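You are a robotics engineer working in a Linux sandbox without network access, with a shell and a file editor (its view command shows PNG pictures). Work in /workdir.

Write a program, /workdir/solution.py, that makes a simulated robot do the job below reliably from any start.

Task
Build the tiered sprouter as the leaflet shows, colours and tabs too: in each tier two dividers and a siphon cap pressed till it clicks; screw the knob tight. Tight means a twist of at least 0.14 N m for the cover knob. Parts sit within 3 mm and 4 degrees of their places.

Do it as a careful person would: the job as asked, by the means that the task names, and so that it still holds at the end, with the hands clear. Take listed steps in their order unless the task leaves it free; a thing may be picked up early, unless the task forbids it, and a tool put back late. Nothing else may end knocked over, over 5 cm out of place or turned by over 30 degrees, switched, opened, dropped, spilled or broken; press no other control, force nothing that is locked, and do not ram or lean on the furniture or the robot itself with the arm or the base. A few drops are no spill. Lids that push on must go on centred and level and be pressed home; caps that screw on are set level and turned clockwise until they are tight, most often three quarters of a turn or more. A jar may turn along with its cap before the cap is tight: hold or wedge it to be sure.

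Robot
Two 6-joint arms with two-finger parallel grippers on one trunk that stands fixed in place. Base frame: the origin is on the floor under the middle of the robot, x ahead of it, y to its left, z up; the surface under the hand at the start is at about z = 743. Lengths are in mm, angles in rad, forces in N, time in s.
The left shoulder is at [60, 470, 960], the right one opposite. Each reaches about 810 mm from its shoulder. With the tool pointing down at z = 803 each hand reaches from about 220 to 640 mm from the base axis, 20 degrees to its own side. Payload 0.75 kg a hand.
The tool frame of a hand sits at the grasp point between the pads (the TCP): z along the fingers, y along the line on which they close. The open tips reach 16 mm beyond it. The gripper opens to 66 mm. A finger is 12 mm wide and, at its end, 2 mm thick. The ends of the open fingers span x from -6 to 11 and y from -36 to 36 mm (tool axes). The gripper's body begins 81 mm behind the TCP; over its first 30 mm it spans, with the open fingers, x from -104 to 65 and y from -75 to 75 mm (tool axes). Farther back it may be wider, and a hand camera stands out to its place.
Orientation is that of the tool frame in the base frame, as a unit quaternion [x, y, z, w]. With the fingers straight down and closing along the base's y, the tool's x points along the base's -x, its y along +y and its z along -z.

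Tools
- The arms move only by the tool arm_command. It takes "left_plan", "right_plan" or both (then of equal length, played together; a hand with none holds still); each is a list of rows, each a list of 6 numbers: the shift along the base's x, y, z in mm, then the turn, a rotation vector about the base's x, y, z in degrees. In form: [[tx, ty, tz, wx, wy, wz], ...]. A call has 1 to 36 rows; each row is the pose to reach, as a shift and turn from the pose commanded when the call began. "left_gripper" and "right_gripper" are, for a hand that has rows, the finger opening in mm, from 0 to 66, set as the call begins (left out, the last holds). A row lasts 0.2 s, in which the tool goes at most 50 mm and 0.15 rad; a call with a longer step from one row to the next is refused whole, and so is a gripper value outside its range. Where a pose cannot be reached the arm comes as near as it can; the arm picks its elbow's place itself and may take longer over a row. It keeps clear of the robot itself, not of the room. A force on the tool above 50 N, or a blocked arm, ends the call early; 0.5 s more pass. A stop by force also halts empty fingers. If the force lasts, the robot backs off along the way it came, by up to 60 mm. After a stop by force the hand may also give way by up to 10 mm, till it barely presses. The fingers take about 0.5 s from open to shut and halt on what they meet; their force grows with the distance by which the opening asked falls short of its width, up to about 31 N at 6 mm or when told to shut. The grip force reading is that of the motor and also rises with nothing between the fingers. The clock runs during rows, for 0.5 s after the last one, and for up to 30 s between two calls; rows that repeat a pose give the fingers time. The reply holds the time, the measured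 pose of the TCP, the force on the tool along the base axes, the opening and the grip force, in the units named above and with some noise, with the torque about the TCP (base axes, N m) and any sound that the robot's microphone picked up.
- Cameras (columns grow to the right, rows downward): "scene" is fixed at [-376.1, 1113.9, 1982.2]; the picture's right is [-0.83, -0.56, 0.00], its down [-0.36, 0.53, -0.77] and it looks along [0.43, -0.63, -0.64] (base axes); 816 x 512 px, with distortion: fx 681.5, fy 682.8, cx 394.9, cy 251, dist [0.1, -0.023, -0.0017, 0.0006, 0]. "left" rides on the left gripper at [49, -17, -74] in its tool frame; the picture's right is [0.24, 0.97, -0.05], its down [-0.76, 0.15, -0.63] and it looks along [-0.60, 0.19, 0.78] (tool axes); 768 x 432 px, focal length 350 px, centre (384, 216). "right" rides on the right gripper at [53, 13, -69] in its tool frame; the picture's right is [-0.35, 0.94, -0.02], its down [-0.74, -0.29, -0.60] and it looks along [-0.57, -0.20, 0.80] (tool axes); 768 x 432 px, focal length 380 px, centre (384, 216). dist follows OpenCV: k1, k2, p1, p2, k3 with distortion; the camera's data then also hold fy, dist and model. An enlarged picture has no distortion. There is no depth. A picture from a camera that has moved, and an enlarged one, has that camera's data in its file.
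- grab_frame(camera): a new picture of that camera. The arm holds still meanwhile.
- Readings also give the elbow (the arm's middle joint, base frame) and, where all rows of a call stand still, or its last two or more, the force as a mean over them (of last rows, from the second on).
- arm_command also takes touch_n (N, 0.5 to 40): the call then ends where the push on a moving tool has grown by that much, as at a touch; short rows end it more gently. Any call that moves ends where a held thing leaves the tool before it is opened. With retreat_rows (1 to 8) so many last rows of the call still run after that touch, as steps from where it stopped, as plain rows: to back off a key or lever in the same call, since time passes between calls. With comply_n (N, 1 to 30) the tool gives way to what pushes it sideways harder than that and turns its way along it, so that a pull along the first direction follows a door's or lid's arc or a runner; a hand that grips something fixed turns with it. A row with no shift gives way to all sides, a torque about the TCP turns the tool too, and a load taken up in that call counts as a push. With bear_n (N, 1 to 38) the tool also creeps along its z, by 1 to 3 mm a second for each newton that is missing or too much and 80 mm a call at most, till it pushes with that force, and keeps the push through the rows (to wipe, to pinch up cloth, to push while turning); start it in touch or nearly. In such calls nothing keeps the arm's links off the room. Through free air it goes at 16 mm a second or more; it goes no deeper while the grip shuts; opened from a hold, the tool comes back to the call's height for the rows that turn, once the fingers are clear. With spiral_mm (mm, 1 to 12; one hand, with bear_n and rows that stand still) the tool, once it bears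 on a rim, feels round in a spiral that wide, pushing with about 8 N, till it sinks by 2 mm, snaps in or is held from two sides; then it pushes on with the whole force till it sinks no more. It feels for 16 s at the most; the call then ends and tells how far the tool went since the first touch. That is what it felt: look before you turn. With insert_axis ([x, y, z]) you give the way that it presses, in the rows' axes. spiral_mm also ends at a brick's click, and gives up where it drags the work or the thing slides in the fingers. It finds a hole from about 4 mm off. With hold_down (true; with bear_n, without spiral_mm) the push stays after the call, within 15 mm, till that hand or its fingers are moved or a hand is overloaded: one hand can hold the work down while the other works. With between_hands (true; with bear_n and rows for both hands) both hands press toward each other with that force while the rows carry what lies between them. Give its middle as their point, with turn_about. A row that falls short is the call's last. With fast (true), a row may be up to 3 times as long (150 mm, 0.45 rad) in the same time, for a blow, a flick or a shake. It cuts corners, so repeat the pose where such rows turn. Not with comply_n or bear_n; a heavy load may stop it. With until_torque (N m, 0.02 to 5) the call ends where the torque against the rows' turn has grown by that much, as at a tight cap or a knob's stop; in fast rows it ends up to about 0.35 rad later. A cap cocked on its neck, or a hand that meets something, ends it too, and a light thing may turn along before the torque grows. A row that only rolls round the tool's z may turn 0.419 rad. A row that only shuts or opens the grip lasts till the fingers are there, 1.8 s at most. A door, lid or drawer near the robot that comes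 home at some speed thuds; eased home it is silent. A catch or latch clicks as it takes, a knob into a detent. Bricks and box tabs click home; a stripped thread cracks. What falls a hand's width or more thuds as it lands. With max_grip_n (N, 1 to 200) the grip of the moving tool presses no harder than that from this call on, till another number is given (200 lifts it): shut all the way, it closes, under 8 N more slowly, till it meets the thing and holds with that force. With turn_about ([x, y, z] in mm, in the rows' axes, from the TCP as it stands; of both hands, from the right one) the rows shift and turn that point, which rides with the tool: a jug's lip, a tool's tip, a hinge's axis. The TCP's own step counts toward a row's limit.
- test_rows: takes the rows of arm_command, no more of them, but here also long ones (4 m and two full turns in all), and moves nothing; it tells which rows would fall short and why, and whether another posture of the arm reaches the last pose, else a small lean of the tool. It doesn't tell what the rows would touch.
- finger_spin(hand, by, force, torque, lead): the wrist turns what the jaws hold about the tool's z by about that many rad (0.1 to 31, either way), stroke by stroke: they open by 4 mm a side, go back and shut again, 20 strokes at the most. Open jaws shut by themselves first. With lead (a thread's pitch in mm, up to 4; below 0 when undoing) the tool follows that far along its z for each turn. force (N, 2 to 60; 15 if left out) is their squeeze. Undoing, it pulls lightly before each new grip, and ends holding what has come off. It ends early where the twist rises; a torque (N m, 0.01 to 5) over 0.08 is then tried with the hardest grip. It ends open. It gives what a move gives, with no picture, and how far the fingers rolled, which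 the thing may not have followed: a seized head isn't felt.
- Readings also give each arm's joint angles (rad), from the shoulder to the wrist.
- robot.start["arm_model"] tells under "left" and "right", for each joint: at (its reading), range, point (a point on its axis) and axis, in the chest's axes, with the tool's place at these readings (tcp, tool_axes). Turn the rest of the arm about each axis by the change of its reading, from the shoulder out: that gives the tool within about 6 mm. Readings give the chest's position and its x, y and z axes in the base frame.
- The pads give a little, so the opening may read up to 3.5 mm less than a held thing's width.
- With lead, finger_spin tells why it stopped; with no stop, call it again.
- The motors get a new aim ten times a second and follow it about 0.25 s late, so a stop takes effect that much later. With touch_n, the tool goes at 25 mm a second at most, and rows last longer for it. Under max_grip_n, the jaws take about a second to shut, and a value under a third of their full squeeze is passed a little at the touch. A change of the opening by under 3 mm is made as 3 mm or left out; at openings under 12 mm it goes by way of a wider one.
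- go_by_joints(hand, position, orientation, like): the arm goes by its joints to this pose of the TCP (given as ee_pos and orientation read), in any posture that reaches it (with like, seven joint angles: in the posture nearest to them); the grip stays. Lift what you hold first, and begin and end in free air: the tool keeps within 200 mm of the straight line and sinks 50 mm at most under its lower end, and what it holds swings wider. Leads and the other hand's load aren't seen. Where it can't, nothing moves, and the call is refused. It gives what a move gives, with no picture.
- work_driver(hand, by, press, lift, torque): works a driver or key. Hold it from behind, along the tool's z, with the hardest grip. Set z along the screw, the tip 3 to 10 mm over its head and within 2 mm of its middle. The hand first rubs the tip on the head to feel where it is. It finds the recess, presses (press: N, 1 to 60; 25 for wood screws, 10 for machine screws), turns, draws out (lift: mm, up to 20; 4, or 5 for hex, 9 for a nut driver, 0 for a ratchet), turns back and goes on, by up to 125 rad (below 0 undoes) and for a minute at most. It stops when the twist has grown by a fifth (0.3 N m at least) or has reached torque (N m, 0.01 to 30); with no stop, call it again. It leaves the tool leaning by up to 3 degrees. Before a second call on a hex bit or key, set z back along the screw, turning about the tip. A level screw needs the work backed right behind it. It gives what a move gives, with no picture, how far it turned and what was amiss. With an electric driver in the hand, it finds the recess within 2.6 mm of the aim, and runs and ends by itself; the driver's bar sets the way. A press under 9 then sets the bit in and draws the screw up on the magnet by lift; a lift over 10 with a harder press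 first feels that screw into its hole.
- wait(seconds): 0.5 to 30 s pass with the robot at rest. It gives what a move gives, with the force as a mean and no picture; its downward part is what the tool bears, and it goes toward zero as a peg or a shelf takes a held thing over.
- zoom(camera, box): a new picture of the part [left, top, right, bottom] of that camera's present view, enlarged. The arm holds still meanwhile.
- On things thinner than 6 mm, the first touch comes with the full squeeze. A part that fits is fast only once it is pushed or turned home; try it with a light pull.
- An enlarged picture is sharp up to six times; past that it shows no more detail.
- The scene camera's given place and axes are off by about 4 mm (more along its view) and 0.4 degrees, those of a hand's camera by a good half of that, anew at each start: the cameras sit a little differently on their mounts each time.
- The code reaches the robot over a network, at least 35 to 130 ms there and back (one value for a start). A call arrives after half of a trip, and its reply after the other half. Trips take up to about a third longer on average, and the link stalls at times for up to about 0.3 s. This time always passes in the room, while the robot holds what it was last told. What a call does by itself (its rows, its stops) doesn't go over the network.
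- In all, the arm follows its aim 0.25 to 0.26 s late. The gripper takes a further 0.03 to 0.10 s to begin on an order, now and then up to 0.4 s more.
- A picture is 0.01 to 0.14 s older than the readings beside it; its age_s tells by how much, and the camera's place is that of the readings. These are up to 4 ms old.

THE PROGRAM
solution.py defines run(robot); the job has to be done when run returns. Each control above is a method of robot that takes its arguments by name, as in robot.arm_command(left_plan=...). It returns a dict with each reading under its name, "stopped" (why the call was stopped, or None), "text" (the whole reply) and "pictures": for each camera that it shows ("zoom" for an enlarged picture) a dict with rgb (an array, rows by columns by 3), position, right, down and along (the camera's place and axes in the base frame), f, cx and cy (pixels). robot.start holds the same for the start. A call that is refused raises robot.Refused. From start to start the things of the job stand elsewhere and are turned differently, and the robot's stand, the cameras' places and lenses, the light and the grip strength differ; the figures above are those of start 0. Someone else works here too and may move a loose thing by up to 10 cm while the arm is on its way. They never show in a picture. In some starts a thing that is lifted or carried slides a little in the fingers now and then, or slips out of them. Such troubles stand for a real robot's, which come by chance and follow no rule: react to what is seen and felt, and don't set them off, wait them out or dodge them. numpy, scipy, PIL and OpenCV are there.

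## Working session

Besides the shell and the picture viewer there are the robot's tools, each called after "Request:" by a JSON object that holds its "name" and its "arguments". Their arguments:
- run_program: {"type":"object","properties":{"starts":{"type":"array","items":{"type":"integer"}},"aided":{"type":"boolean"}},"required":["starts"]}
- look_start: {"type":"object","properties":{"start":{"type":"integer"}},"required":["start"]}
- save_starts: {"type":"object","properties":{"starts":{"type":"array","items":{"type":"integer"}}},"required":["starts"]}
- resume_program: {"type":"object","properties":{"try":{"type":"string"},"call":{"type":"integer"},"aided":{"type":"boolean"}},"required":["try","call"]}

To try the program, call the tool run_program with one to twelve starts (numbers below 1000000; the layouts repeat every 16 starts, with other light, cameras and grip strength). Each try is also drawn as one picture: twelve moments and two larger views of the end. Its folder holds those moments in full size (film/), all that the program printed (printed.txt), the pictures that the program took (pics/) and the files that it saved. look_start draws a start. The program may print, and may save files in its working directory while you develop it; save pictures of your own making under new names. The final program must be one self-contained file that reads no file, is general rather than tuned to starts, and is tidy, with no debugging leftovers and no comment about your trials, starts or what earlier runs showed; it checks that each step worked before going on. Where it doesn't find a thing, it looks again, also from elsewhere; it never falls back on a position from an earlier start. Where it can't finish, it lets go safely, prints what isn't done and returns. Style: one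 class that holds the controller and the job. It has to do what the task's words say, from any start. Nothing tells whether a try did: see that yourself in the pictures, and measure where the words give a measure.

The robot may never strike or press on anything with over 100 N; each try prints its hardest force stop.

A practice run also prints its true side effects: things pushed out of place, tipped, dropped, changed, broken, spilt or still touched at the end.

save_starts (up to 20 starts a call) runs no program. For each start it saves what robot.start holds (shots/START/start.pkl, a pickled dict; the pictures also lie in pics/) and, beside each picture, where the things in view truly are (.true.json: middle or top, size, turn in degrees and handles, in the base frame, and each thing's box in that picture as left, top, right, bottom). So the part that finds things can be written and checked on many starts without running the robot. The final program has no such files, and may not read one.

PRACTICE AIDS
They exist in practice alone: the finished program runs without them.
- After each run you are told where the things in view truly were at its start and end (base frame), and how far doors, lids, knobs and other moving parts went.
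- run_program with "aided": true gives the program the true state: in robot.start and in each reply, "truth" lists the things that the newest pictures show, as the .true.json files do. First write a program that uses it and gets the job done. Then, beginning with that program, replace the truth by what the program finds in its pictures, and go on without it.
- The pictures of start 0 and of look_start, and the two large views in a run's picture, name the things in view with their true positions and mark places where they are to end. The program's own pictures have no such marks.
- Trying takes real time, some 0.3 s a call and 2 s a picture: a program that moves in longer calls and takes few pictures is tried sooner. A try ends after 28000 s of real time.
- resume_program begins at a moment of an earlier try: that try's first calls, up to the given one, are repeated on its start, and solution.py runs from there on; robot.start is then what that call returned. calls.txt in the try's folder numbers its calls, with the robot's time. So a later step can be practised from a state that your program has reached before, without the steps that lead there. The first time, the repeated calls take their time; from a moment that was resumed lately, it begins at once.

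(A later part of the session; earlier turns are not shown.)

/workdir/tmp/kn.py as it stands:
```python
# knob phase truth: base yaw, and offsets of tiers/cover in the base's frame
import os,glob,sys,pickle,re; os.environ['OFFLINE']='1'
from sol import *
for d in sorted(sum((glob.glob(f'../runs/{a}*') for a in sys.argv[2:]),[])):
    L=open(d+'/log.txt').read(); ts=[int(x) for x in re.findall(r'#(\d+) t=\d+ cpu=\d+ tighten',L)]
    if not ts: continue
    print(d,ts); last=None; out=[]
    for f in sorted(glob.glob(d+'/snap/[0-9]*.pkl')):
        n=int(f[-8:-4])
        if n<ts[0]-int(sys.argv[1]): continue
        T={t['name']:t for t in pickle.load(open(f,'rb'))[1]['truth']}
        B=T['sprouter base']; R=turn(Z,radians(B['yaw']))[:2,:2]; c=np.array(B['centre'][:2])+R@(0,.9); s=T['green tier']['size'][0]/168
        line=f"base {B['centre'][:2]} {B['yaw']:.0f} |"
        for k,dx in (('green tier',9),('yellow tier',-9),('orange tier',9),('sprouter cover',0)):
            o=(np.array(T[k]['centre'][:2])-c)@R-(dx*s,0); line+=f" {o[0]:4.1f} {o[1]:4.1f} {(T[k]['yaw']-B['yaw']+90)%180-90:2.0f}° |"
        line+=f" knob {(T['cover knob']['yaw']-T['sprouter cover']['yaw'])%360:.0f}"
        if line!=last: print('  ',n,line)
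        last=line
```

```bash
cd /workdir; cat dev/p3.py
```

```text
    # ------------------------------------------------------------ moving

    def read(self, reply):
        """Takes in a reply's readings. The farther a hand has moved, the less is known of its remaining error."""
        self.reply = reply
        self.sounds += str(reply.get('heard') or '')
        for arm in self.arms:
            joints = np.delete(reply[f'{arm.name}_joint angles'], 2) * SENSES[arm.name]
            frames = links(arm.shoulder, joints)
            slopes = tool_slopes(frames)[:3]
            miss = reply[f'{arm.name}_ee_pos'] - frames[-1][:3, 3]
            joints += slopes.T @ np.linalg.solve(slopes @ slopes.T + 2e4 * np.eye(3), miss)
            if arm.joints is not None:
                kept = np.exp(-norm((joints - arm.joints) * (2, 2, 1.5, 1, 1, .5)))
                self.state[arm.at] *= kept
                self.covariance[arm.at] *= kept
                self.covariance[:, arm.at] *= kept
                self.covariance[arm.at, arm.at] += (1 - kept ** 2) * (self.doubt * WANDER) ** 2
            arm.joints, arm.load = joints, levers(frames)
            arm.width, arm.force = reply[f'{arm.name}_width'], np.array(reply[f'{arm.name}_force'])
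            for side, finger in arm.fingers.items():
                finger.home = shift(y=side * arm.width / 2)

    def other(self, arm):
        return self.right if arm is self.left else self.left

    def solve(self, arm, poses):
        """The joint readings at which the tool truly has the poses, and the strain of that (infinite: impossible)."""
        offsets, sag, stand = np.split(self.state[arm.errors], [6, 12])
        joints, stretch = joints_for(arm.shoulder + stand, poses @ inv(nudged(arm.home, self.state[arm.at])))
        joints = joints - offsets - sag * levers(links(arm.shoulder, joints))
        room = np.minimum(joints - LOWEST_JOINTS, HIGHEST_JOINTS - joints).min(-1)
        strain = 2.5 * ramp(stretch, STRETCH - 28, STRETCH) ** 2 + ramp(room, .25, 0) ** 2 + .02 * joints[..., 5] ** 2
        return joints, np.where((stretch < STRETCH) & (room > 0), strain, np.inf)

    def tool_at(self, arm, joints):
        """The tool's true poses at these joint readings."""
        offsets, sag, stand = np.split(self.state[arm.errors], [6, 12])
        true = joints + offsets + sag * levers(links(arm.shoulder, joints))
        return links(arm.shoulder + stand, true)[-1] @ nudged(arm.home, self.state[arm.at])

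    def send(self, arm, aims, **options):
        """Commands a row for each set of joint angles, with more between them where a step would be too long.

        A stop leaves both arms commanded to about where they are, and a row that falls short does so to this arm; the
        next free move shows how far off that is.
        """
        rows = []
        for start, end in zip([arm.aim, *aims], aims):
            poses = links(arm.shoulder, np.linspace(start, end, int(abs(end - start).max() / .17) + 2))[-1]
            steps = np.array([change_between(*pair) for pair in zip(poses, poses[1:])])
            count = len(steps) * max(norm(steps[:, :3], axis=1).max() / 48, norm(steps[:, 3:], axis=1).max() / .145)
            rows += list(np.linspace(start, end, int(count) + 2)[1:])
        for first in range(0, len(rows), 36):
            chunk = np.array([arm.aim, *rows[first:first + 36]])
            origin, *poses = links(arm.shoulder, chunk)[-1]
            plan = [(change_between(origin, pose) * np.repeat([1, 180 / pi], 3)).tolist() for pose in poses]
            self.read(self.robot.arm_command(**{f'{arm.name}_plan': plan}, **options))
            arm.aim = chunk[-1]
            if self.reply['stopped'] or 'out of reach' in self.reply['text']:
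                for one in self.arms if self.reply['stopped'] else [arm]:
                    one.aim, one.adrift = one.joints.copy(), True
                return False
        return True

    def go_by_joints(self, arm, joints):
        """Moves the arm in a way that leaves it with a commanded pose that is known exactly."""
        pose = links(arm.shoulder, joints)[-1]
        self.read(self.robot.go_by_joints(hand=arm.name, position=pose[:3, 3].tolist(),
                                          orientation=Rotation.from_matrix(pose[:3, :3]).as_quat().tolist(),
                                          like=np.insert(joints * SENSES[arm.name], 2, 0).tolist()))
        arm.aim, arm.adrift = joints, False

    def follow(self, arm, waypoints, pace=1., opening=None, free=True):
        """Goes through joint readings, commanding each joint as far off as its sag and friction need.

        The pace is a share of the top speed. A move that is free of contact refines what is known of the friction.
        """
        path = np.array([arm.joints, *waypoints])
        poses = links(arm.shoulder, path)[-1]
        steps = [change_between(start, end) for start, end in zip(poses, poses[1:])]
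        spans = [max(norm(step[:3]) / 44, norm(step[3:]) / .135, abs(change).max() / .16, 1e-3)
                 for step, change in zip(steps, np.diff(path, axis=0))]
        marks = np.r_[0, np.cumsum(spans)]
        times, speed = [marks[-1]], .05
        while times[-1] > speed:
            times.append(times[-1] - speed)
            speed = min(2.6 * speed, pace)
        times = np.array([0, *times[::-1]])
        rows = np.transpose([np.interp(times, marks, joint) for joint in path.T])
        legs = np.diff(path, axis=0)[np.clip(np.searchsorted(marks, times) - 1, 0, len(steps) - 1)]
        lag, aims = arm.joints - arm.aim, []
        for row, leg, up, down in zip(rows, legs, *(resting_lags(arm.shoulder, rows) + arm.bias[:, None])):
            lag = np.select([leg > 1e-9, leg < -1e-9], [up, down], np.clip(lag, .8 * up + .2 * down, .2 * up + .8 * down))
            aims.append(row - lag)
        options = {}
        if opening is not None and opening != arm.opening:
            arm.opening, options = opening, {f'{arm.name}_gripper': float(opening), 'max_grip_n': 200}
        finished = self.send(arm, [*aims, aims[-1]], **options)
        miss = arm.joints - path[-1]
        free = free and finished and norm(arm.force) < 16
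        if free and (arm.adrift or (abs(miss).max() > .05 and arm.held is not self.base)):
            arm.aim, arm.adrift = arm.aim + miss, True
        elif free and abs(miss).max() < .04:
            moved = np.array([legs[-1] > 1e-9, legs[-1] < -1e-9])
            arm.bias = np.clip(arm.bias + (.5 * moved + .15 * moved[::-1]) * miss, -.02, .02)
        return finished

    def economical(self, arm, pose):
        """Joint readings for a pose, leaving still those joints whose coarse steps would do more harm than good."""
        joints = self.solve(arm, pose)[0]
        slopes = tool_slopes(links(arm.shoulder, joints)) / np.array([.3, .3, 1., .008, .008, .005])[:, None]
        best = (np.inf, None)
        for moving in np.indices((2,) * 6).reshape(6, -1).T.astype(bool):
            change = np.zeros(6)
            change[moving] = np.linalg.lstsq(slopes[:, moving], slopes @ (joints - arm.joints), rcond=None)[0]
            cost = ((slopes @ (joints - arm.joints - change)) ** 2).sum() + ((.0011 * slopes[:, moving]) ** 2).sum()
            best = min(best, (cost, change), key=lambda choice: choice[0])
        return arm.joints + best[1]

    def glide(self, arm, pose, pace=.35, tries=1, tolerance=.5, **options):
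        """A short straight move, repeated till the tool is over the place to within the tolerance."""
        for attempt in range(tries):
            miss = change_between(self.pose(arm), pose)
            joints = self.economical(arm, pose)
            close = norm(miss[:2]) < tolerance and abs(miss[Z]) < 3 * tolerance and norm(miss[3:]) < .03 * tolerance
            if attempt and (close or (joints == arm.joints).all()):
                break
            if abs(joints - arm.joints).max() < .8:
                self.follow(arm, [joints], pace, **options)
            if self.reply['stopped']:
                break

    def grip(self, arm, opening, force=200):
        arm.opening = opening
        return self.send(arm, [arm.aim] * (2 if force == 200 else 6), max_grip_n=force,
                         **{f'{arm.name}_gripper': float(opening)})

    def sink(self, arm, depth):
        """Lowers the tool by the shoulder alone, which doesn't thrust it aside when it meets something."""
        slope = tool_slopes(links(arm.shoulder, arm.joints))[Z, 1]
        return self.follow(arm, [arm.joints - (0, depth / slope, 0, 0, 0, 0)], .05, free=False)

    def bear(self, arm, push, easing=.6):
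        """Bends the joints' springs so that the tool, which touches something, reads so many N down and less sideways."""
        lacking = ((0, 0, push) - arm.force) * (easing, easing, 1)
        bend = -lacking @ tool_slopes(links(arm.shoulder, arm.joints))[:3] / STIFFNESS
        return self.send(arm, arm.aim + np.outer((.5, 1, 1, 1, 1), bend))

    def stir(self, arm, radius, toward):
        """Commands the tool, wagging a little, once round a small circle whose middle drifts by a shift."""
        joints, angles = [0, 1, 4], np.r_[around(8), 0]
        slopes = tool_slopes(links(arm.shoulder, arm.joints))[:3, joints]
        bends = np.zeros((len(angles) + 3, 6))
        bends[:, joints] = np.outer(ramp(np.arange(len(bends)), -1, 4), np.linalg.solve(slopes, toward))
        bends[:-3, 0] += radius * np.cos(angles) / norm(slopes[:, 0])
        bends[:-3, 4] += .7 * radius * np.sin(angles) / HAND
        bends[:-3, 5] += radius * np.sin(2 * angles) / 150
        return self.send(arm, arm.aim + bends)

    def beyond(self, points, *more):
        """How far points lie beyond the area over which the parts are spread, widened to take in some more corners."""
        corners = [apply(self.placing(t), t.model.corners)[:, :2] for t in self.known() if t.parent not in self.arms]
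        corners = np.vstack([self.area, *corners])
        self.area = corners[ConvexHull(corners).vertices]
        sides = ConvexHull(np.vstack([self.area, *more])).equations
        return (points[..., :2] @ sides[:, :2].T + sides[:, 2]).max(-1)

    @staticmethod
    def distance_to(mask, points):
        """How far points lie from the cells of the ground map that the mask marks."""
        distances = MAP_CELL * (np.minimum(cv2.distanceTransform((~mask).astype('u1'), cv2.DIST_L2, 5), 500) - .5)
        cells = np.clip(np.rint((points[..., :2] - MAP_LOW) / MAP_CELL), 0, np.array(mask.shape) - 1).astype(int)
        return distances[cells[..., X], cells[..., Y]]

    def clearance(self, arm, poses, opening, load=None, but=None):
        """For each tool pose: the room round the fingers and their load, under them, round the rest of the arm, and
        toward the other hand."""
        spheres = hand_spheres(opening, arm.camera.home)
        if load:
            held = apply(inv(self.pose(arm)) @ self.placing(load), load.model.corners)
            pairs = np.random.default_rng(0).integers(len(held), size=(2, 150))
            spheres = np.vstack([spheres, np.pad(np.vstack([held, held[pairs].mean(0)]), ((0, 0), (0, 1)))])
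        forearm = apply(links(arm.shoulder, joints_for(arm.shoulder, poses)[0])[3], block((-70, -140), (0,), (0,)))
        points, radii = np.hstack([apply(poses, spheres[:, :3]), forearm]), np.r_[spheres[:, 3], 32, 32]
        height = points[..., Z] - self.level(self.table)
        beside = np.where(height < 6, self.distance_to(self.ground_votes.argmax(0) == BOARD, points), np.inf)
        room = np.where(radii > 0, height - 9, beside)
        outside = self.beyond(points, FORECOURT) - 15
        room = np.minimum(room, np.where(outside > -radii, np.maximum(.45 * height - .9 * outside, height - 290), np.inf))
        pedestal = (abs(points - arm.shoulder * (1, 1, 0)) - (108, 74, 892)).max(-1)
        platform = np.maximum(points[..., X] - 177, points[..., Z] - 837)
        side_wall = points[..., Y] - min(self.area[:, Y].min() - 145, self.right.shoulder[Y] - 90)
        room = np.min([room, pedestal, platform, side_wall], 0)
        reaching_in = but is self.fallen
        for thing in self.known():
            if thing is not load and thing is not but:
                near = norm(points - self.middle(thing), axis=-1) < 1.1 * thing.model.radius + radii + 40
                gaps = gap_to(thing.model, apply(inv(self.placing(thing)), points[near]), not (thing.fitted or reaching_in))
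                room[near] = np.minimum(room[near], gaps * self.size())
        room -= radii
        other, apart = self.other(arm), np.inf
        body = np.vstack([hand_spheres(0, other.camera.home)[:9], [0, 0, -25, 35 + other.width / 2]])
        for pose in [] if but else [self.pose(other), *other.bound_for]:
            gaps = norm(points[..., None, :] - apply(pose, body[:, :3]), axis=-1) - body[:, 3] - 15
            apart = np.minimum(apart, (gaps.min(-1) - radii).min(-1))
        return Record(fingers=room[:, radii == 0].min(-1), under=height[:, radii == 0].min(-1) - 12,
                      body=room[:, radii > 0].min(-1), apart=apart)

    def level_way(self, arm, goal):
        """Waypoints toward joint readings, on which the middle of the load goes straight while it turns."""
        poses = self.tool_at(arm, np.linspace(arm.joints, goal, 6))
        middles = apply(poses @ inv(poses[0]), self.middle(arm.held))
        poses[:, :3, 3] += np.linspace(middles[0], middles[-1], len(poses)) - middles
        joints, strain = self.solve(arm, poses[1:-1])
        return joints[np.isfinite(strain)]

    def route(self, arm, pose, opening):
        """The lowest way to a pose that clears everything, or else the best one. The heavy base is kept low."""
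        start, goal = self.pose(arm), self.solve(arm, pose)[0]
        arches = ([self.solve(arm, shift(z=z - end[Z, 3]) @ end)[0] for end in (start, pose) if z > end[Z, 3] + 5]
                  for z in np.add(min(start[Z, 3], pose[Z, 3]), [0, 20, 40, 65, 95, 130, 170, 220, 280]))
        best = Record(lack=np.inf)
        for way in [self.level_way(arm, goal)] if arm.held is self.base else arches:
            waypoints = np.clip([*way, goal], LOWEST_JOINTS - .05, HIGHEST_JOINTS + .02)
            steps = np.vstack([np.linspace(a, b, int(abs(b - a).max() / .04) + 2)
                               for a, b in zip([arm.joints, *waypoints], waypoints)])
            poses = self.tool_at(arm, steps)
            room = self.clearance(arm, poses, max(arm.width, opening or 0), arm.held)
            rooms = np.array([room.fingers, room.under, room.body, room.apart])
            out, back = (norm(poses[:, :2, 3] - poses[end, :2, 3], axis=1) + 60 * norm(steps[:, 3:] - steps[end, 3:], axis=1)
                         for end in (0, -1))
            wanted = np.minimum(np.minimum(rooms[:, :1] + .4 * out, rooms[:, -1:] + .4 * back) - 3, 22)
            lacks = np.maximum(wanted - rooms, 0).max(1)
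            if lacks @ (4, 4, 4, 1) < best.lack - 4:
                best = Record(lack=lacks @ (4, 4, 4, 1), waypoints=waypoints, hindered=lacks[-1] > 15)
            if best.lack < 4:
                break
        return best

    def travel(self, arm, pose, opening=None):
        """Goes to a pose through free air; the other hand makes way if it has to. False if the load is lost."""
        other, arm.parked = self.other(arm), False
        for attempt in range(3):
            route = self.route(arm, pose, opening)
            if (attempt or route.hindered or route.lack > 40) and not (other.parked or other.held):
                self.park(other)
                route = self.route(arm, pose, opening)
            goal = route.waypoints[-1]
            finished = self.follow(arm, route.waypoints, .5 if arm.held is self.base else 1, opening)
            if not self.reply['stopped'] and (finished or attempt == 2 or abs(arm.joints - goal).max() < .2):
                for joints in (goal, arm.joints):
                    with suppress(self.robot.Refused):
                        if arm.adrift:
                            self.go_by_joints(arm, joints - np.mean(resting_lags(arm.shoulder, joints), 0))
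                return True
            if arm.held:
                self.grip(arm, 0)
                if not self.holding(arm.move):
                    return False
            self.glide(arm, shift(z=40) @ self.pose(arm))
        raise RuntimeError(f'the {arm.name} arm is blocked')

    def vantage(self, arm, point, distance, elevation, bearing=None, details=None):
        """A free pose from which the arm's camera sees the point between the fingers, or None.

        The details are points that the other hand should not hide when it gets to where it is bound for.
        """
        bearings, elevations, stretches = np.meshgrid(around(36), elevation + np.array([0, -7, 7, -14, 14, -25]),
                                                      (1, 1.2, 1.5))
        poses = (shift(*point) @ turn(Z, bearings) @ turn(Y, radians(elevations - 90)) @ DOWN
                 @ shift(z=-distance * stretches) @ inv(arm.gaze))
        joints, cost = self.solve(arm, poses)
        cost += abs(elevations - elevation) / 10 + 3 * (stretches - 1) + .6 * abs(joints - arm.joints).max(-1)
        if bearing is not None:
            swings = np.arccos(np.cos(bearings[..., None] - bearing)).min(-1)
            cost += 4 * swings if details is None else 2.5 * swings ** 2
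        if details is not None:
            rays = unit(apply(poses, arm.camera.home[:3, 3])[..., None, :] - details)
            middles = apply(self.other(arm).bound_for[0], BULK[:, :3]) - details[:, None]
            gaps = norm(np.cross(rays[..., None, :], middles), axis=-1) - BULK[:, 3]
            cost += 5 * ramp(gaps.min(-1), 10, -5).mean(-1)
        order = np.argsort(cost, None)[:np.isfinite(cost).sum()]
        for batch in np.array_split(order, len(order) // 12 + 1):
            choices = poses.reshape(-1, 4, 4)[batch]
            room = self.clearance(arm, choices, OPEN)
            for pose in choices[np.min([room.fingers, room.under, room.body, room.apart], 0) > 18]:
                return pose
        return None

    def view_from(self, arm, point, distance, elevation, bearing=None, details=None):
        pose = self.vantage(arm, point, distance, elevation, bearing, details)
        return pose is not None and self.travel(arm, pose, OPEN)

    def park(self, arm):
        """Takes the hand out of the way, to in front of its shoulder."""
        opening, arm.parked = None if arm.held else OPEN, True
        pose = shift(*arm.shoulder * (1, .94, 1) + (290, 0, 40)) @ DOWN
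        self.follow(arm, self.route(arm, pose, opening).waypoints, opening=opening)
```

```bash
cd /workdir; grep -n "plan base\|plan knob\|plan cover\|plan green" runs/061_start173/log.txt | cut -c1-200; grep -n "plan base\|plan knob\|plan cover\|plan green" runs/060_start157/log.txt | cut -c1-200; cd tmp; python3 kn.py 45 061_start173 | tail -12 | cut -c1-250
```

```text
223:    plan base: right cost 6.9 tilts 0 0 w 5.2 goal [330. -10. 739.] lean 0 yaw -15 cpu 0.1
252:    plan green tier: right cost 1.9 tilts 0 0 w 2.3 goal [330.  -9. 774.] lean 0 yaw -15 cpu 0.0
906:    plan cover: left cost 2.0 tilts 8 8 w 20.9 goal [332.  -7. 872.] lean 0 yaw -15 cpu 0.0
948:    plan knob: left cost 1.9 tilts 7 8 w 28.5 goal [332.  -7. 892.] lean 0 yaw -120 cpu 0.0
162:    plan base: right cost 6.9 tilts 0 0 w 5.2 goal [330. -10. 739.] lean 0 yaw -15 cpu 0.0
191:    plan green tier: right cost 1.9 tilts 0 0 w 2.3 goal [331.  -8. 774.] lean 0 yaw -15 cpu 0.0
857:    plan cover: left cost 2.0 tilts 8 8 w 20.9 goal [328.  -8. 872.] lean 0 yaw -15 cpu 0.0
901:    plan knob: left cost 1.9 tilts 8 8 w 28.5 goal [328.  -6. 891.] lean 0 yaw -120 cpu 0.0
../runs/061_start173 [849]
   820 base [338.0, -13.0] -17 |  0.6 -0.2  0° |  0.0 -0.4 -1° | -0.3 -0.5 -2° | -0.6  1.0 -2° | knob 315
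   870 base [337.0, -13.0] -83 | -0.4  0.1  0° | -0.4  0.2 -1° | -0.5 -0.9 -1° | -0.0 -0.9 -2° | knob 139
```

```bash
cd /workdir; ls runs/061_start173 runs/061_start173/film; cat runs/061_start173/printed.txt | tail -3; cat tmp/kn.py | head -40
```

```text
runs/061_start173:
calls.txt
film
film.png
log.txt
moves.txt
ov
pics
printed.txt
snap
solution.py
texts.txt

runs/061_start173/film:
00_0s.png
01_50s.png
02_98s.png
03_161s.png
04_225s.png
05_312s.png
06_436s.png
07_603s.png
08_826s.png
09_966s.png
10_1135s.png
11_1282s.png
The sprouter is built and its knob is tight.
# knob phase truth: base yaw, and offsets of tiers/cover in the base's frame
import os,glob,sys,pickle,re; os.environ['OFFLINE']='1'
from sol import *
for d in sorted(sum((glob.glob(f'../runs/{a}*') for a in sys.argv[2:]),[])):
    L=open(d+'/log.txt').read(); ts=[int(x) for x in re.findall(r'#(\d+) t=\d+ cpu=\d+ tighten',L)]
    if not ts: continue
    print(d,ts); last=None; out=[]
    for f in sorted(glob.glob(d+'/snap/[0-9]*.pkl')):
        n=int(f[-8:-4])
        if n<ts[0]-int(sys.argv[1]): continue
        T={t['name']:t for t in pickle.load(open(f,'rb'))[1]['truth']}
        B=T['sprouter base']; R=turn(Z,radians(B['yaw']))[:2,:2]; c=np.array(B['centre'][:2])+R@(0,.9); s=T['green tier']['size'][0]/168
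        line=f"base {B['centre'][:2]} {B['yaw']:.0f} |"
        for k,dx in (('green tier',9),('yellow tier',-9),('orange tier',9),('sprouter cover',0)):
            o=(np.array(T[k]['centre'][:2])-c)@R-(dx*s,0); line+=f" {o[0]:4.1f} {o[1]:4.1f} {(T[k]['yaw']-B['yaw']+90)%180-90:2.0f}° |"
        line+=f" knob {(T['cover knob']['yaw']-T['sprouter cover']['yaw'])%360:.0f}"
        if line!=last: print('  ',n,line)
        last=line
```

```bash
cd /workdir; sed -n 1,151p dev/dbg.py | cut -c1-220; head -c 1500 runs/061_start173/texts.txt; sed -n 835,845p runs/061_start173/calls.txt | cut -c1-200
```

```text
# ======================================================== development only
import os, pickle, time, sys, traceback, copy
np.set_printoptions(precision=1, suppress=True, linewidth=200)
LOG = None
def log(*a):
    global LOG
    if LOG is None: LOG = open('log.txt', 'w') if not os.environ.get('OFFLINE') else sys.stdout
    print(*a, file=LOG, flush=True)
class Tap:
    def __init__(s, robot, n=0): s.r = robot; s.start = robot.start; s.Refused = robot.Refused; s.n = n; s.truth = robot.start.get('truth'); s.clock = 0
    def __getattr__(s, name):
        def call(**kw):
            if s.clock > 2500: raise TimeoutError('dev time limit')
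            out = getattr(s.r, name)(**kw); s.n += 1; s.clock = out.get('clock', s.clock)
            open('texts.txt', 'a').write(f"#{s.n} {name} { {k: np.round(v, 2).tolist() if isinstance(v, list) else v for k, v in kw.items()} }\n" + ('' if out['pictures'] else ' | '.join(l for l in out['text'].split('\n'
            if s.n >= getattr(Tap, 'limit', 1e9): raise TimeoutError('call limit')
            if out.get('truth') and out['pictures']:
                new = out['truth']; many = ('bed divider', 'siphon cap')
                s.truth = new + [t for t in (s.truth or []) if not any(u['name'] == t['name'] and (t['name'] not in many or norm(np.subtract(u['centre'], t['centre'])) < 6) for u in new)]
            extra = [l for l in out['text'].split('\n') if not l.startswith(('clock', 'left_', 'right_', 'left joints', 'right joints', 'chest', 'truth', 'stopped'))] if not out['pictures'] else []
            if out.get('stopped') or extra: log(f'  #{s.n} {name}:', out.get('stopped'), ' | '.join(extra)[:400])
            return out
        return call
def overlay(b, sights, im=None):
    for s in sights:
        if not hasattr(s.view, 'im'): s.view.im = np.ascontiguousarray((255 * np.clip(s.view.rgb[..., ::-1] / 255, 0, 1) ** .8).astype('u1'))
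        s.view.pose = b.pose(s.view.arm.camera)
        for p, w in zip(project(s.view, apply(b.placing(s.thing), s.points))[0], s.weights):
            cv2.circle(s.view.im, tuple(np.clip(p * 16, -9e4, 9e4).astype(int).tolist()), 14, (255, 80, 0) if w > .5 else (255, 0, 255), -1, cv2.LINE_AA, 4)
        cv2.imwrite(f'ov/{s.view.n:04d}.jpg', s.view.im)
TRUE = {'base': ('sprouter base', (0, -.9, 21)), 'cover': ('sprouter cover', (0, 0, 15.5)), 'knob': ('cover knob', (0, 0, 9.5)), 'divider': ('bed divider', (0, 0, 12)), 'siphon': ('siphon cap', (0, 0, 10)), 'fallen': ('b
class Dbg(Builder):
    def dump(s, name, **more):
        d = {k: v for k, v in s.__dict__.items() if k not in ('robot', 'reply')}
        if name.isdigit(): d.update(album=[], ground_votes=s.ground_votes.astype('f2'))
        pickle.dump((d, more), open(f'snap/{name}.pkl', 'wb'))
    def look(s, arm, *a, **k):
        v = Builder.look(s, arm, *a, **k); v.n = s.robot.n
        s.dump(f'{v.n:04d}', arm=arm.name, f=v.f, centre=v.centre, truth=s.robot.truth)
        return v
    def off(s, thing):
        name, c = TRUE.get(thing.name.split()[0], (thing.name, (9, 0, 20)))
        p = apply(s.placing(thing), c); T = [t for t in (s.robot.truth or []) if t['name'] == name]
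        if not T: return f'at {p}'
        t = min(T, key=lambda t: norm(p - t['centre'])); M = s.pose(thing); per = 360 if thing.model in (TIER, BASE) else 180
        dy = (np.degrees(np.arctan2(M[1, 0], M[0, 0])) - t['yaw'] + per / 2) % per - per / 2
        return f"at {p.round()} err {p - t['centre']}" + (f' yaw {dy:.1f}' if thing.model.twins is not None else '') + f" tilt {np.degrees(lean(M)):.1f}/{t.get('tilt')}"
    def fit(s, thing, views, *a):
        t0 = time.process_time(); r = Builder.fit(s, thing, views, *a)
        if r.sights and os.path.isdir('ov'): overlay(s, r.sights)
        if thing.sized or r.quality < .6:
            line = (f'  #{[v.n for v in views]} {"".join(v.arm.name[0] for v in views)} {thing.name}: q {r.quality:.2f} sc {r.score:.2f} sh {r.share:.2f} su {r.surprise:.0f} ' + (s.off(thing) if thing.sized else ''))
            if getattr(s, 'hush', None) is None: log(line)
            else: s.hush.append(((r.quality + r.score) / 2 - r.surprise / 200, line))
        return r
    def check_mark(s, thing, view):
        was, home = thing.votes, thing.home; Builder.check_mark(s, thing, view)
        if was != thing.votes and (was < 1.3 or thing.votes < was or home is not thing.home): log('    mark', thing.name, round(was, 2), round(thing.votes, 2), 'flip' * (home is not thing.home), 'DISSENT' * bool(was and 
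    def plan(s, thing, goals, *a, **k):
        t0 = time.process_time(); m = Builder.plan(s, thing, goals, *a, **k)
        if m: log(f'    plan {thing.name}: {m.arm.name} cost {m.cost:.1f} tilts {180 - np.degrees(lean(s.pose(thing) @ m.take)):.0f} {180 - np.degrees(lean(m.goal @ m.grip)):.0f} w {m.width:.1f} goal {m.goal[:3, 3].round
        else: log('    plan', thing.name, None)
        return m
    def glide(s, arm, pose, *a, **k):
        n = s.robot.n; r = Builder.glide(s, arm, pose, *a, **k); m = change_between(pose, s.pose(arm))
        log(f'    glide x{s.robot.n - n} off {m[:3]} {np.degrees(m[3:])} F {arm.force} w {arm.width}')
        return r
    def follow(s, arm, waypoints, *a, **k):
        before = [arm.joints.copy(), arm.aim.copy(), np.array(waypoints[-1]) - ([arm.joints, *waypoints][-2])]; r = Builder.follow(s, arm, waypoints, *a, **k)
        open('moves.txt', 'a').write(' '.join(map(str, np.r_[arm is s.left, k.get('free', True) and r, bool(arm.held) and arm.held.model.radius, (a or [1])[0], np.ravel(before), waypoints[-1], arm.aim, arm.joints, arm.fo
        if abs(arm.joints - waypoints[-1]).max() > .03: log('    !! lag', ((arm.joints - waypoints[-1]) * 1e3).round(), arm.force)
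        return r
    def bear(s, arm, push, *a):
        p = s.pose(arm); r = Builder.bear(s, arm, push, *a); R = turn(Z, arm.joints[0])[:3, :3]
        log(f'    #{s.robot.n} bear {push:.0f}: moved {(s.pose(arm) - p)[:3, 3] @ R} z {s.level(arm):.1f} F {arm.force @ R} w {arm.width} tilt {180 - np.degrees(lean(p)):.0f}', s.reply.get('heard') or '')
        return r
    def stir(s, arm, radius, *a):
        p = s.pose(arm); h = s.misfit(arm.move).height; r = Builder.stir(s, arm, radius, *a); R = turn(Z, arm.joints[0])[:3, :3]
        log(f'    #{s.robot.n} stir {radius}: moved {(s.pose(arm) - p)[:3, 3] @ R} h {h:.1f} -> {s.misfit(arm.move).height:.1f} off {(s.pose(arm.held) - s.over(arm.move))[:2, 3] @ R[:2, :2]} F {arm.force @ R}')
        return r
    def is_past(s, move, gate):
        m = s.misfit(move); R = turn(Z, move.arm.joints[0])[:2, :2]; o = (s.pose(move.thing) - s.over(move))[:2, 3] @ R; r = Builder.is_past(s, move, gate)
        log(f'    #{s.robot.n} past {gate} {r}: h {m.height:.1f} top {m.top:.1f} -> {s.misfit(move).top:.1f} off {o} -> {(s.pose(move.thing) - s.over(move))[:2, 3] @ R}')
        return r
    def route(s, *a):
        r = Builder.route(s, *a)
        if r.lack > 25: log(f'    route lack {r.lack:.0f} hindered {r.hindered}')
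        return r
    def track_held(s, thing, views, *a):
        s.hush = []; r = Builder.track_held(s, thing, views, *a); lines = s.hush; s.hush = None
        for l in lines[:1]: log(l[1])
        if len(lines) > 1: log('  searched' + max(lines[1:])[1])
        return r
    def grip(s, arm, *a, **k):
        r = Builder.grip(s, arm, *a, **k); log(f'    #{s.robot.n} grip {a} w {arm.width} N {s.reply[arm.name + "_grasp_force"]} F {arm.force}')
        return r
    def watch(s, move, *a):
        r = Builder.watch(s, move, *a); m = change_between(move.place, inv(s.pose(move.support)) @ s.pose(move.thing))
        log(f'    watch {r} off {m[:3]} {np.degrees(m[3:])} inhand {s.state[move.thing.at] * np.repeat([1, 57.3], 3)}')
        return r
    def roll(s, arm, a):
        r = Builder.roll(s, arm, a)
        if r > .08 or a > 1: log(f'    #{s.robot.n} roll {a:.2f} q5 {arm.joints[5]:.2f} T {r} F {arm.force} z {s.pose(arm)[2, 3]:.1f}', s.reply.get('heard') or '')
        return r
    def watch_knob(s, move):
        r = Builder.watch_knob(s, move); T = {t['name']: t for t in s.robot.truth or []}
        log(f'    watch_knob {r} h {s.misfit(move).height:.1f} shear {s.shear()[:2]} tool off {(s.pose(move.arm) - s.over(move) @ move.grip)[:3, 3]}', np.subtract(T['sprouter base']['centre'], T['sprouter cover']['centre
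        return r
    def report(s):
        log('   size', s.size(), 'table', s.level(s.table), 'board', s.level(s.board))
        for t in s.known(): log('   =', t.name, t.checked, s.off(t), 'axis yaw', round(np.degrees(np.arctan2(*s.pose(t)[1::-1, 2]))) if t.model.twins is None else '')
        log('   unknown', [t.name for t in s.parts if not t.known])
def traced(name, snap=False):
    f = getattr(Builder, name, None)
    if f is None: return
    def g(s, *a, **k):
        brief = lambda v: v if isinstance(v, bool) else v.name if hasattr(v, 'name') else [brief(w) for w in v] if isinstance(v, list) and len(v) < 4 else v[:3, 3].round().tolist() if np.ndim(v) == 2 and np.shape(v) == (
        n = s.robot.n; log(f'#{n} t={s.robot.clock:.0f} cpu={time.process_time():.0f} {name}', *[brief(v) for v in a])
        if snap: s.dump(f'{name}_{n:04d}', args=a)
        r = f(s, *a, **k)
        if isinstance(r, (bool, np.bool_)) and not r: log(f'  #{s.robot.n} {name} FAILED')
        return r
    setattr(Dbg, name, g)
def restore(path, robot=None):
    d, more = pickle.load(open(path, 'rb')); b = Dbg.__new__(Dbg); b.sounds = ''; b.__dict__.update(d); b.robot = robot or Record(n=0, clock=0, truth=more.get('truth'))
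    for t in b.parts: t.model = {'base': BASE, 'cover': COVER, 'knob': KNOB, 'divider': DIVIDER, 'siphon': CAP}.get(t.name.split()[0], TIER)
    for t in b.parts: t.doubted = getattr(t, 'doubted', False); t.missed = getattr(t, 'missed', 0); t.votes = getattr(t, 'votes', 0.); t.fumbles = getattr(t, 'fumbles', 0)
    if not hasattr(b, 'fallen'): b.fallen = b.part('fallen divider', FALLEN, 'white')
    b.fallen.model = FALLEN
    for a in b.arms:
        a.parked = getattr(a, 'parked', False); a.adrift = getattr(a, 'adrift', False)
        if a.gains.ndim == 1:
            z = os.path.dirname(path) + '/../zg.pkl'; a.gains = np.array([a.gains, pickle.load(open(z, 'rb'))[a.name] if os.path.exists(z) else a.gains], 'f4')
        for k, f in a.fingers.items(): f.model = FINGERS[k]
    return b, more
_print = print
def print(*a, **k):
    _print(*a, **k)
    if not k and a and str(a[0]).startswith('Stopped'): log('GIVEUP', a[0].split('. Not')[0][9:])
def run(robot):
    os.makedirs('ov', exist_ok=True); os.makedirs('snap', exist_ok=True); cv2.setNumThreads(1)
    if RESUME:
        b, more = restore(RESUME, Tap(robot, int(RESUME[-8:-4]))); b.read(robot.start); globals()['args'] = more.get('args')
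    else: b = Dbg(Tap(robot))
    try: exec(MAIN, {**globals(), "b": b})
    except Exception: log(traceback.format_exc()); print(traceback.format_exc()[-150:])
    b.dump(f'end_{b.robot.n:04d}'); log('END', b.robot.n, b.robot.clock, 'cpu', time.process_time())
for n in 'search inspect view_from park pick set_down line_up press let_go lose approach knob_caught put_back'.split(): traced(n)
for n in 'survey place_base add seat thread screw stroke tighten restage raise_divider'.split(): traced(n, True)
#1 zoom {'camera': 'left', 'box': [16, 9, 752, 423]}
#2 go_by_joints {'hand': 'left', 'position': [314.5, 330.97, 1005.0], 'orientation': [0.25, 0.97, -0.0, 0.0], 'like': [0.5, -0.21, 0.0, 1.98, 0.0, 1.37, -0.0]}
clock: 2.2 | left_ee_pos: [315.0, 329.8, 997.8] | left_orientation: [0.246, 0.969, 0.005, -0.014] | left_force: [5.0, -2.3, 1.0] | left_torque: [0.08, 0.22, 0.01] | left_width: 66.0 | left_grasp_force: 0.1 | left_joint angles: [0.504, -0.18, 0.0, 1.979, -0.002, 1.372, 0.007] | left_elbow: [64.0, 468.2, 1265.9] | right_ee_pos: [316.9, -372.3, 988.8] | right_orientation: [-0.001, 1.0, -0.002, -0.004] | right_force: [-1.1, -0.8, 0.3] | right_torque: [0.09, -0.04, 0.01] | right_width: 66.0 | right_grasp_force: 0.1 | right_joint angles: [0.363, -0.241, 0.0, 2.07, 0.0, 1.319, 0.361] | right_elbow: [47.0, -475.1, 1266.1]
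#3 zoom {'camera': 'right', 'box': [16, 9, 752, 423]}
#4 go_by_joints {'hand': 'right', 'position': [314.5, -330.97, 1005.0], 'orientation': [-0.25, 0.97, 0.0, 0.0], 'like': [0.5, -0.21, 0.0, 1.98, 0.0, 1.37, -0.0]}
clock: 3.3 | left_ee_pos: [314.7, 330.1, 997.6] | left_orientation: [0.246, 0.969, 0.005, -0.014] | left_force: [5.5, -3.4, 1.3] | left_torque: [0.05, 0.17, 0.06] | left_width: 66.0 | left_grasp_force: 0.0 | left_joint angles: [0.504, -0.18, 0.0, 1.981, -0.002, 1.372, 0.007] | left_elbow: [64.0, 468.2, 1265.9] | right_ee_pos: [312.4, -334.0, 1000.6] | right_orientation: [-0.24, 0.971, -0.001, -0.006] | right_force: [-5.0, -2.1, -3.3] | right_tor835 1236.4 s arm_command
836 1237.3 s arm_command
837 1238.3 s arm_command
838 1239.4 s arm_command
839 1240.5 s arm_command
840 1241.4 s arm_command
841 1242.2 s arm_command
842 1243.0 s arm_command
843 1244.0 s arm_command
844 1245.0 s arm_command
845 1245.8 s arm_command
```

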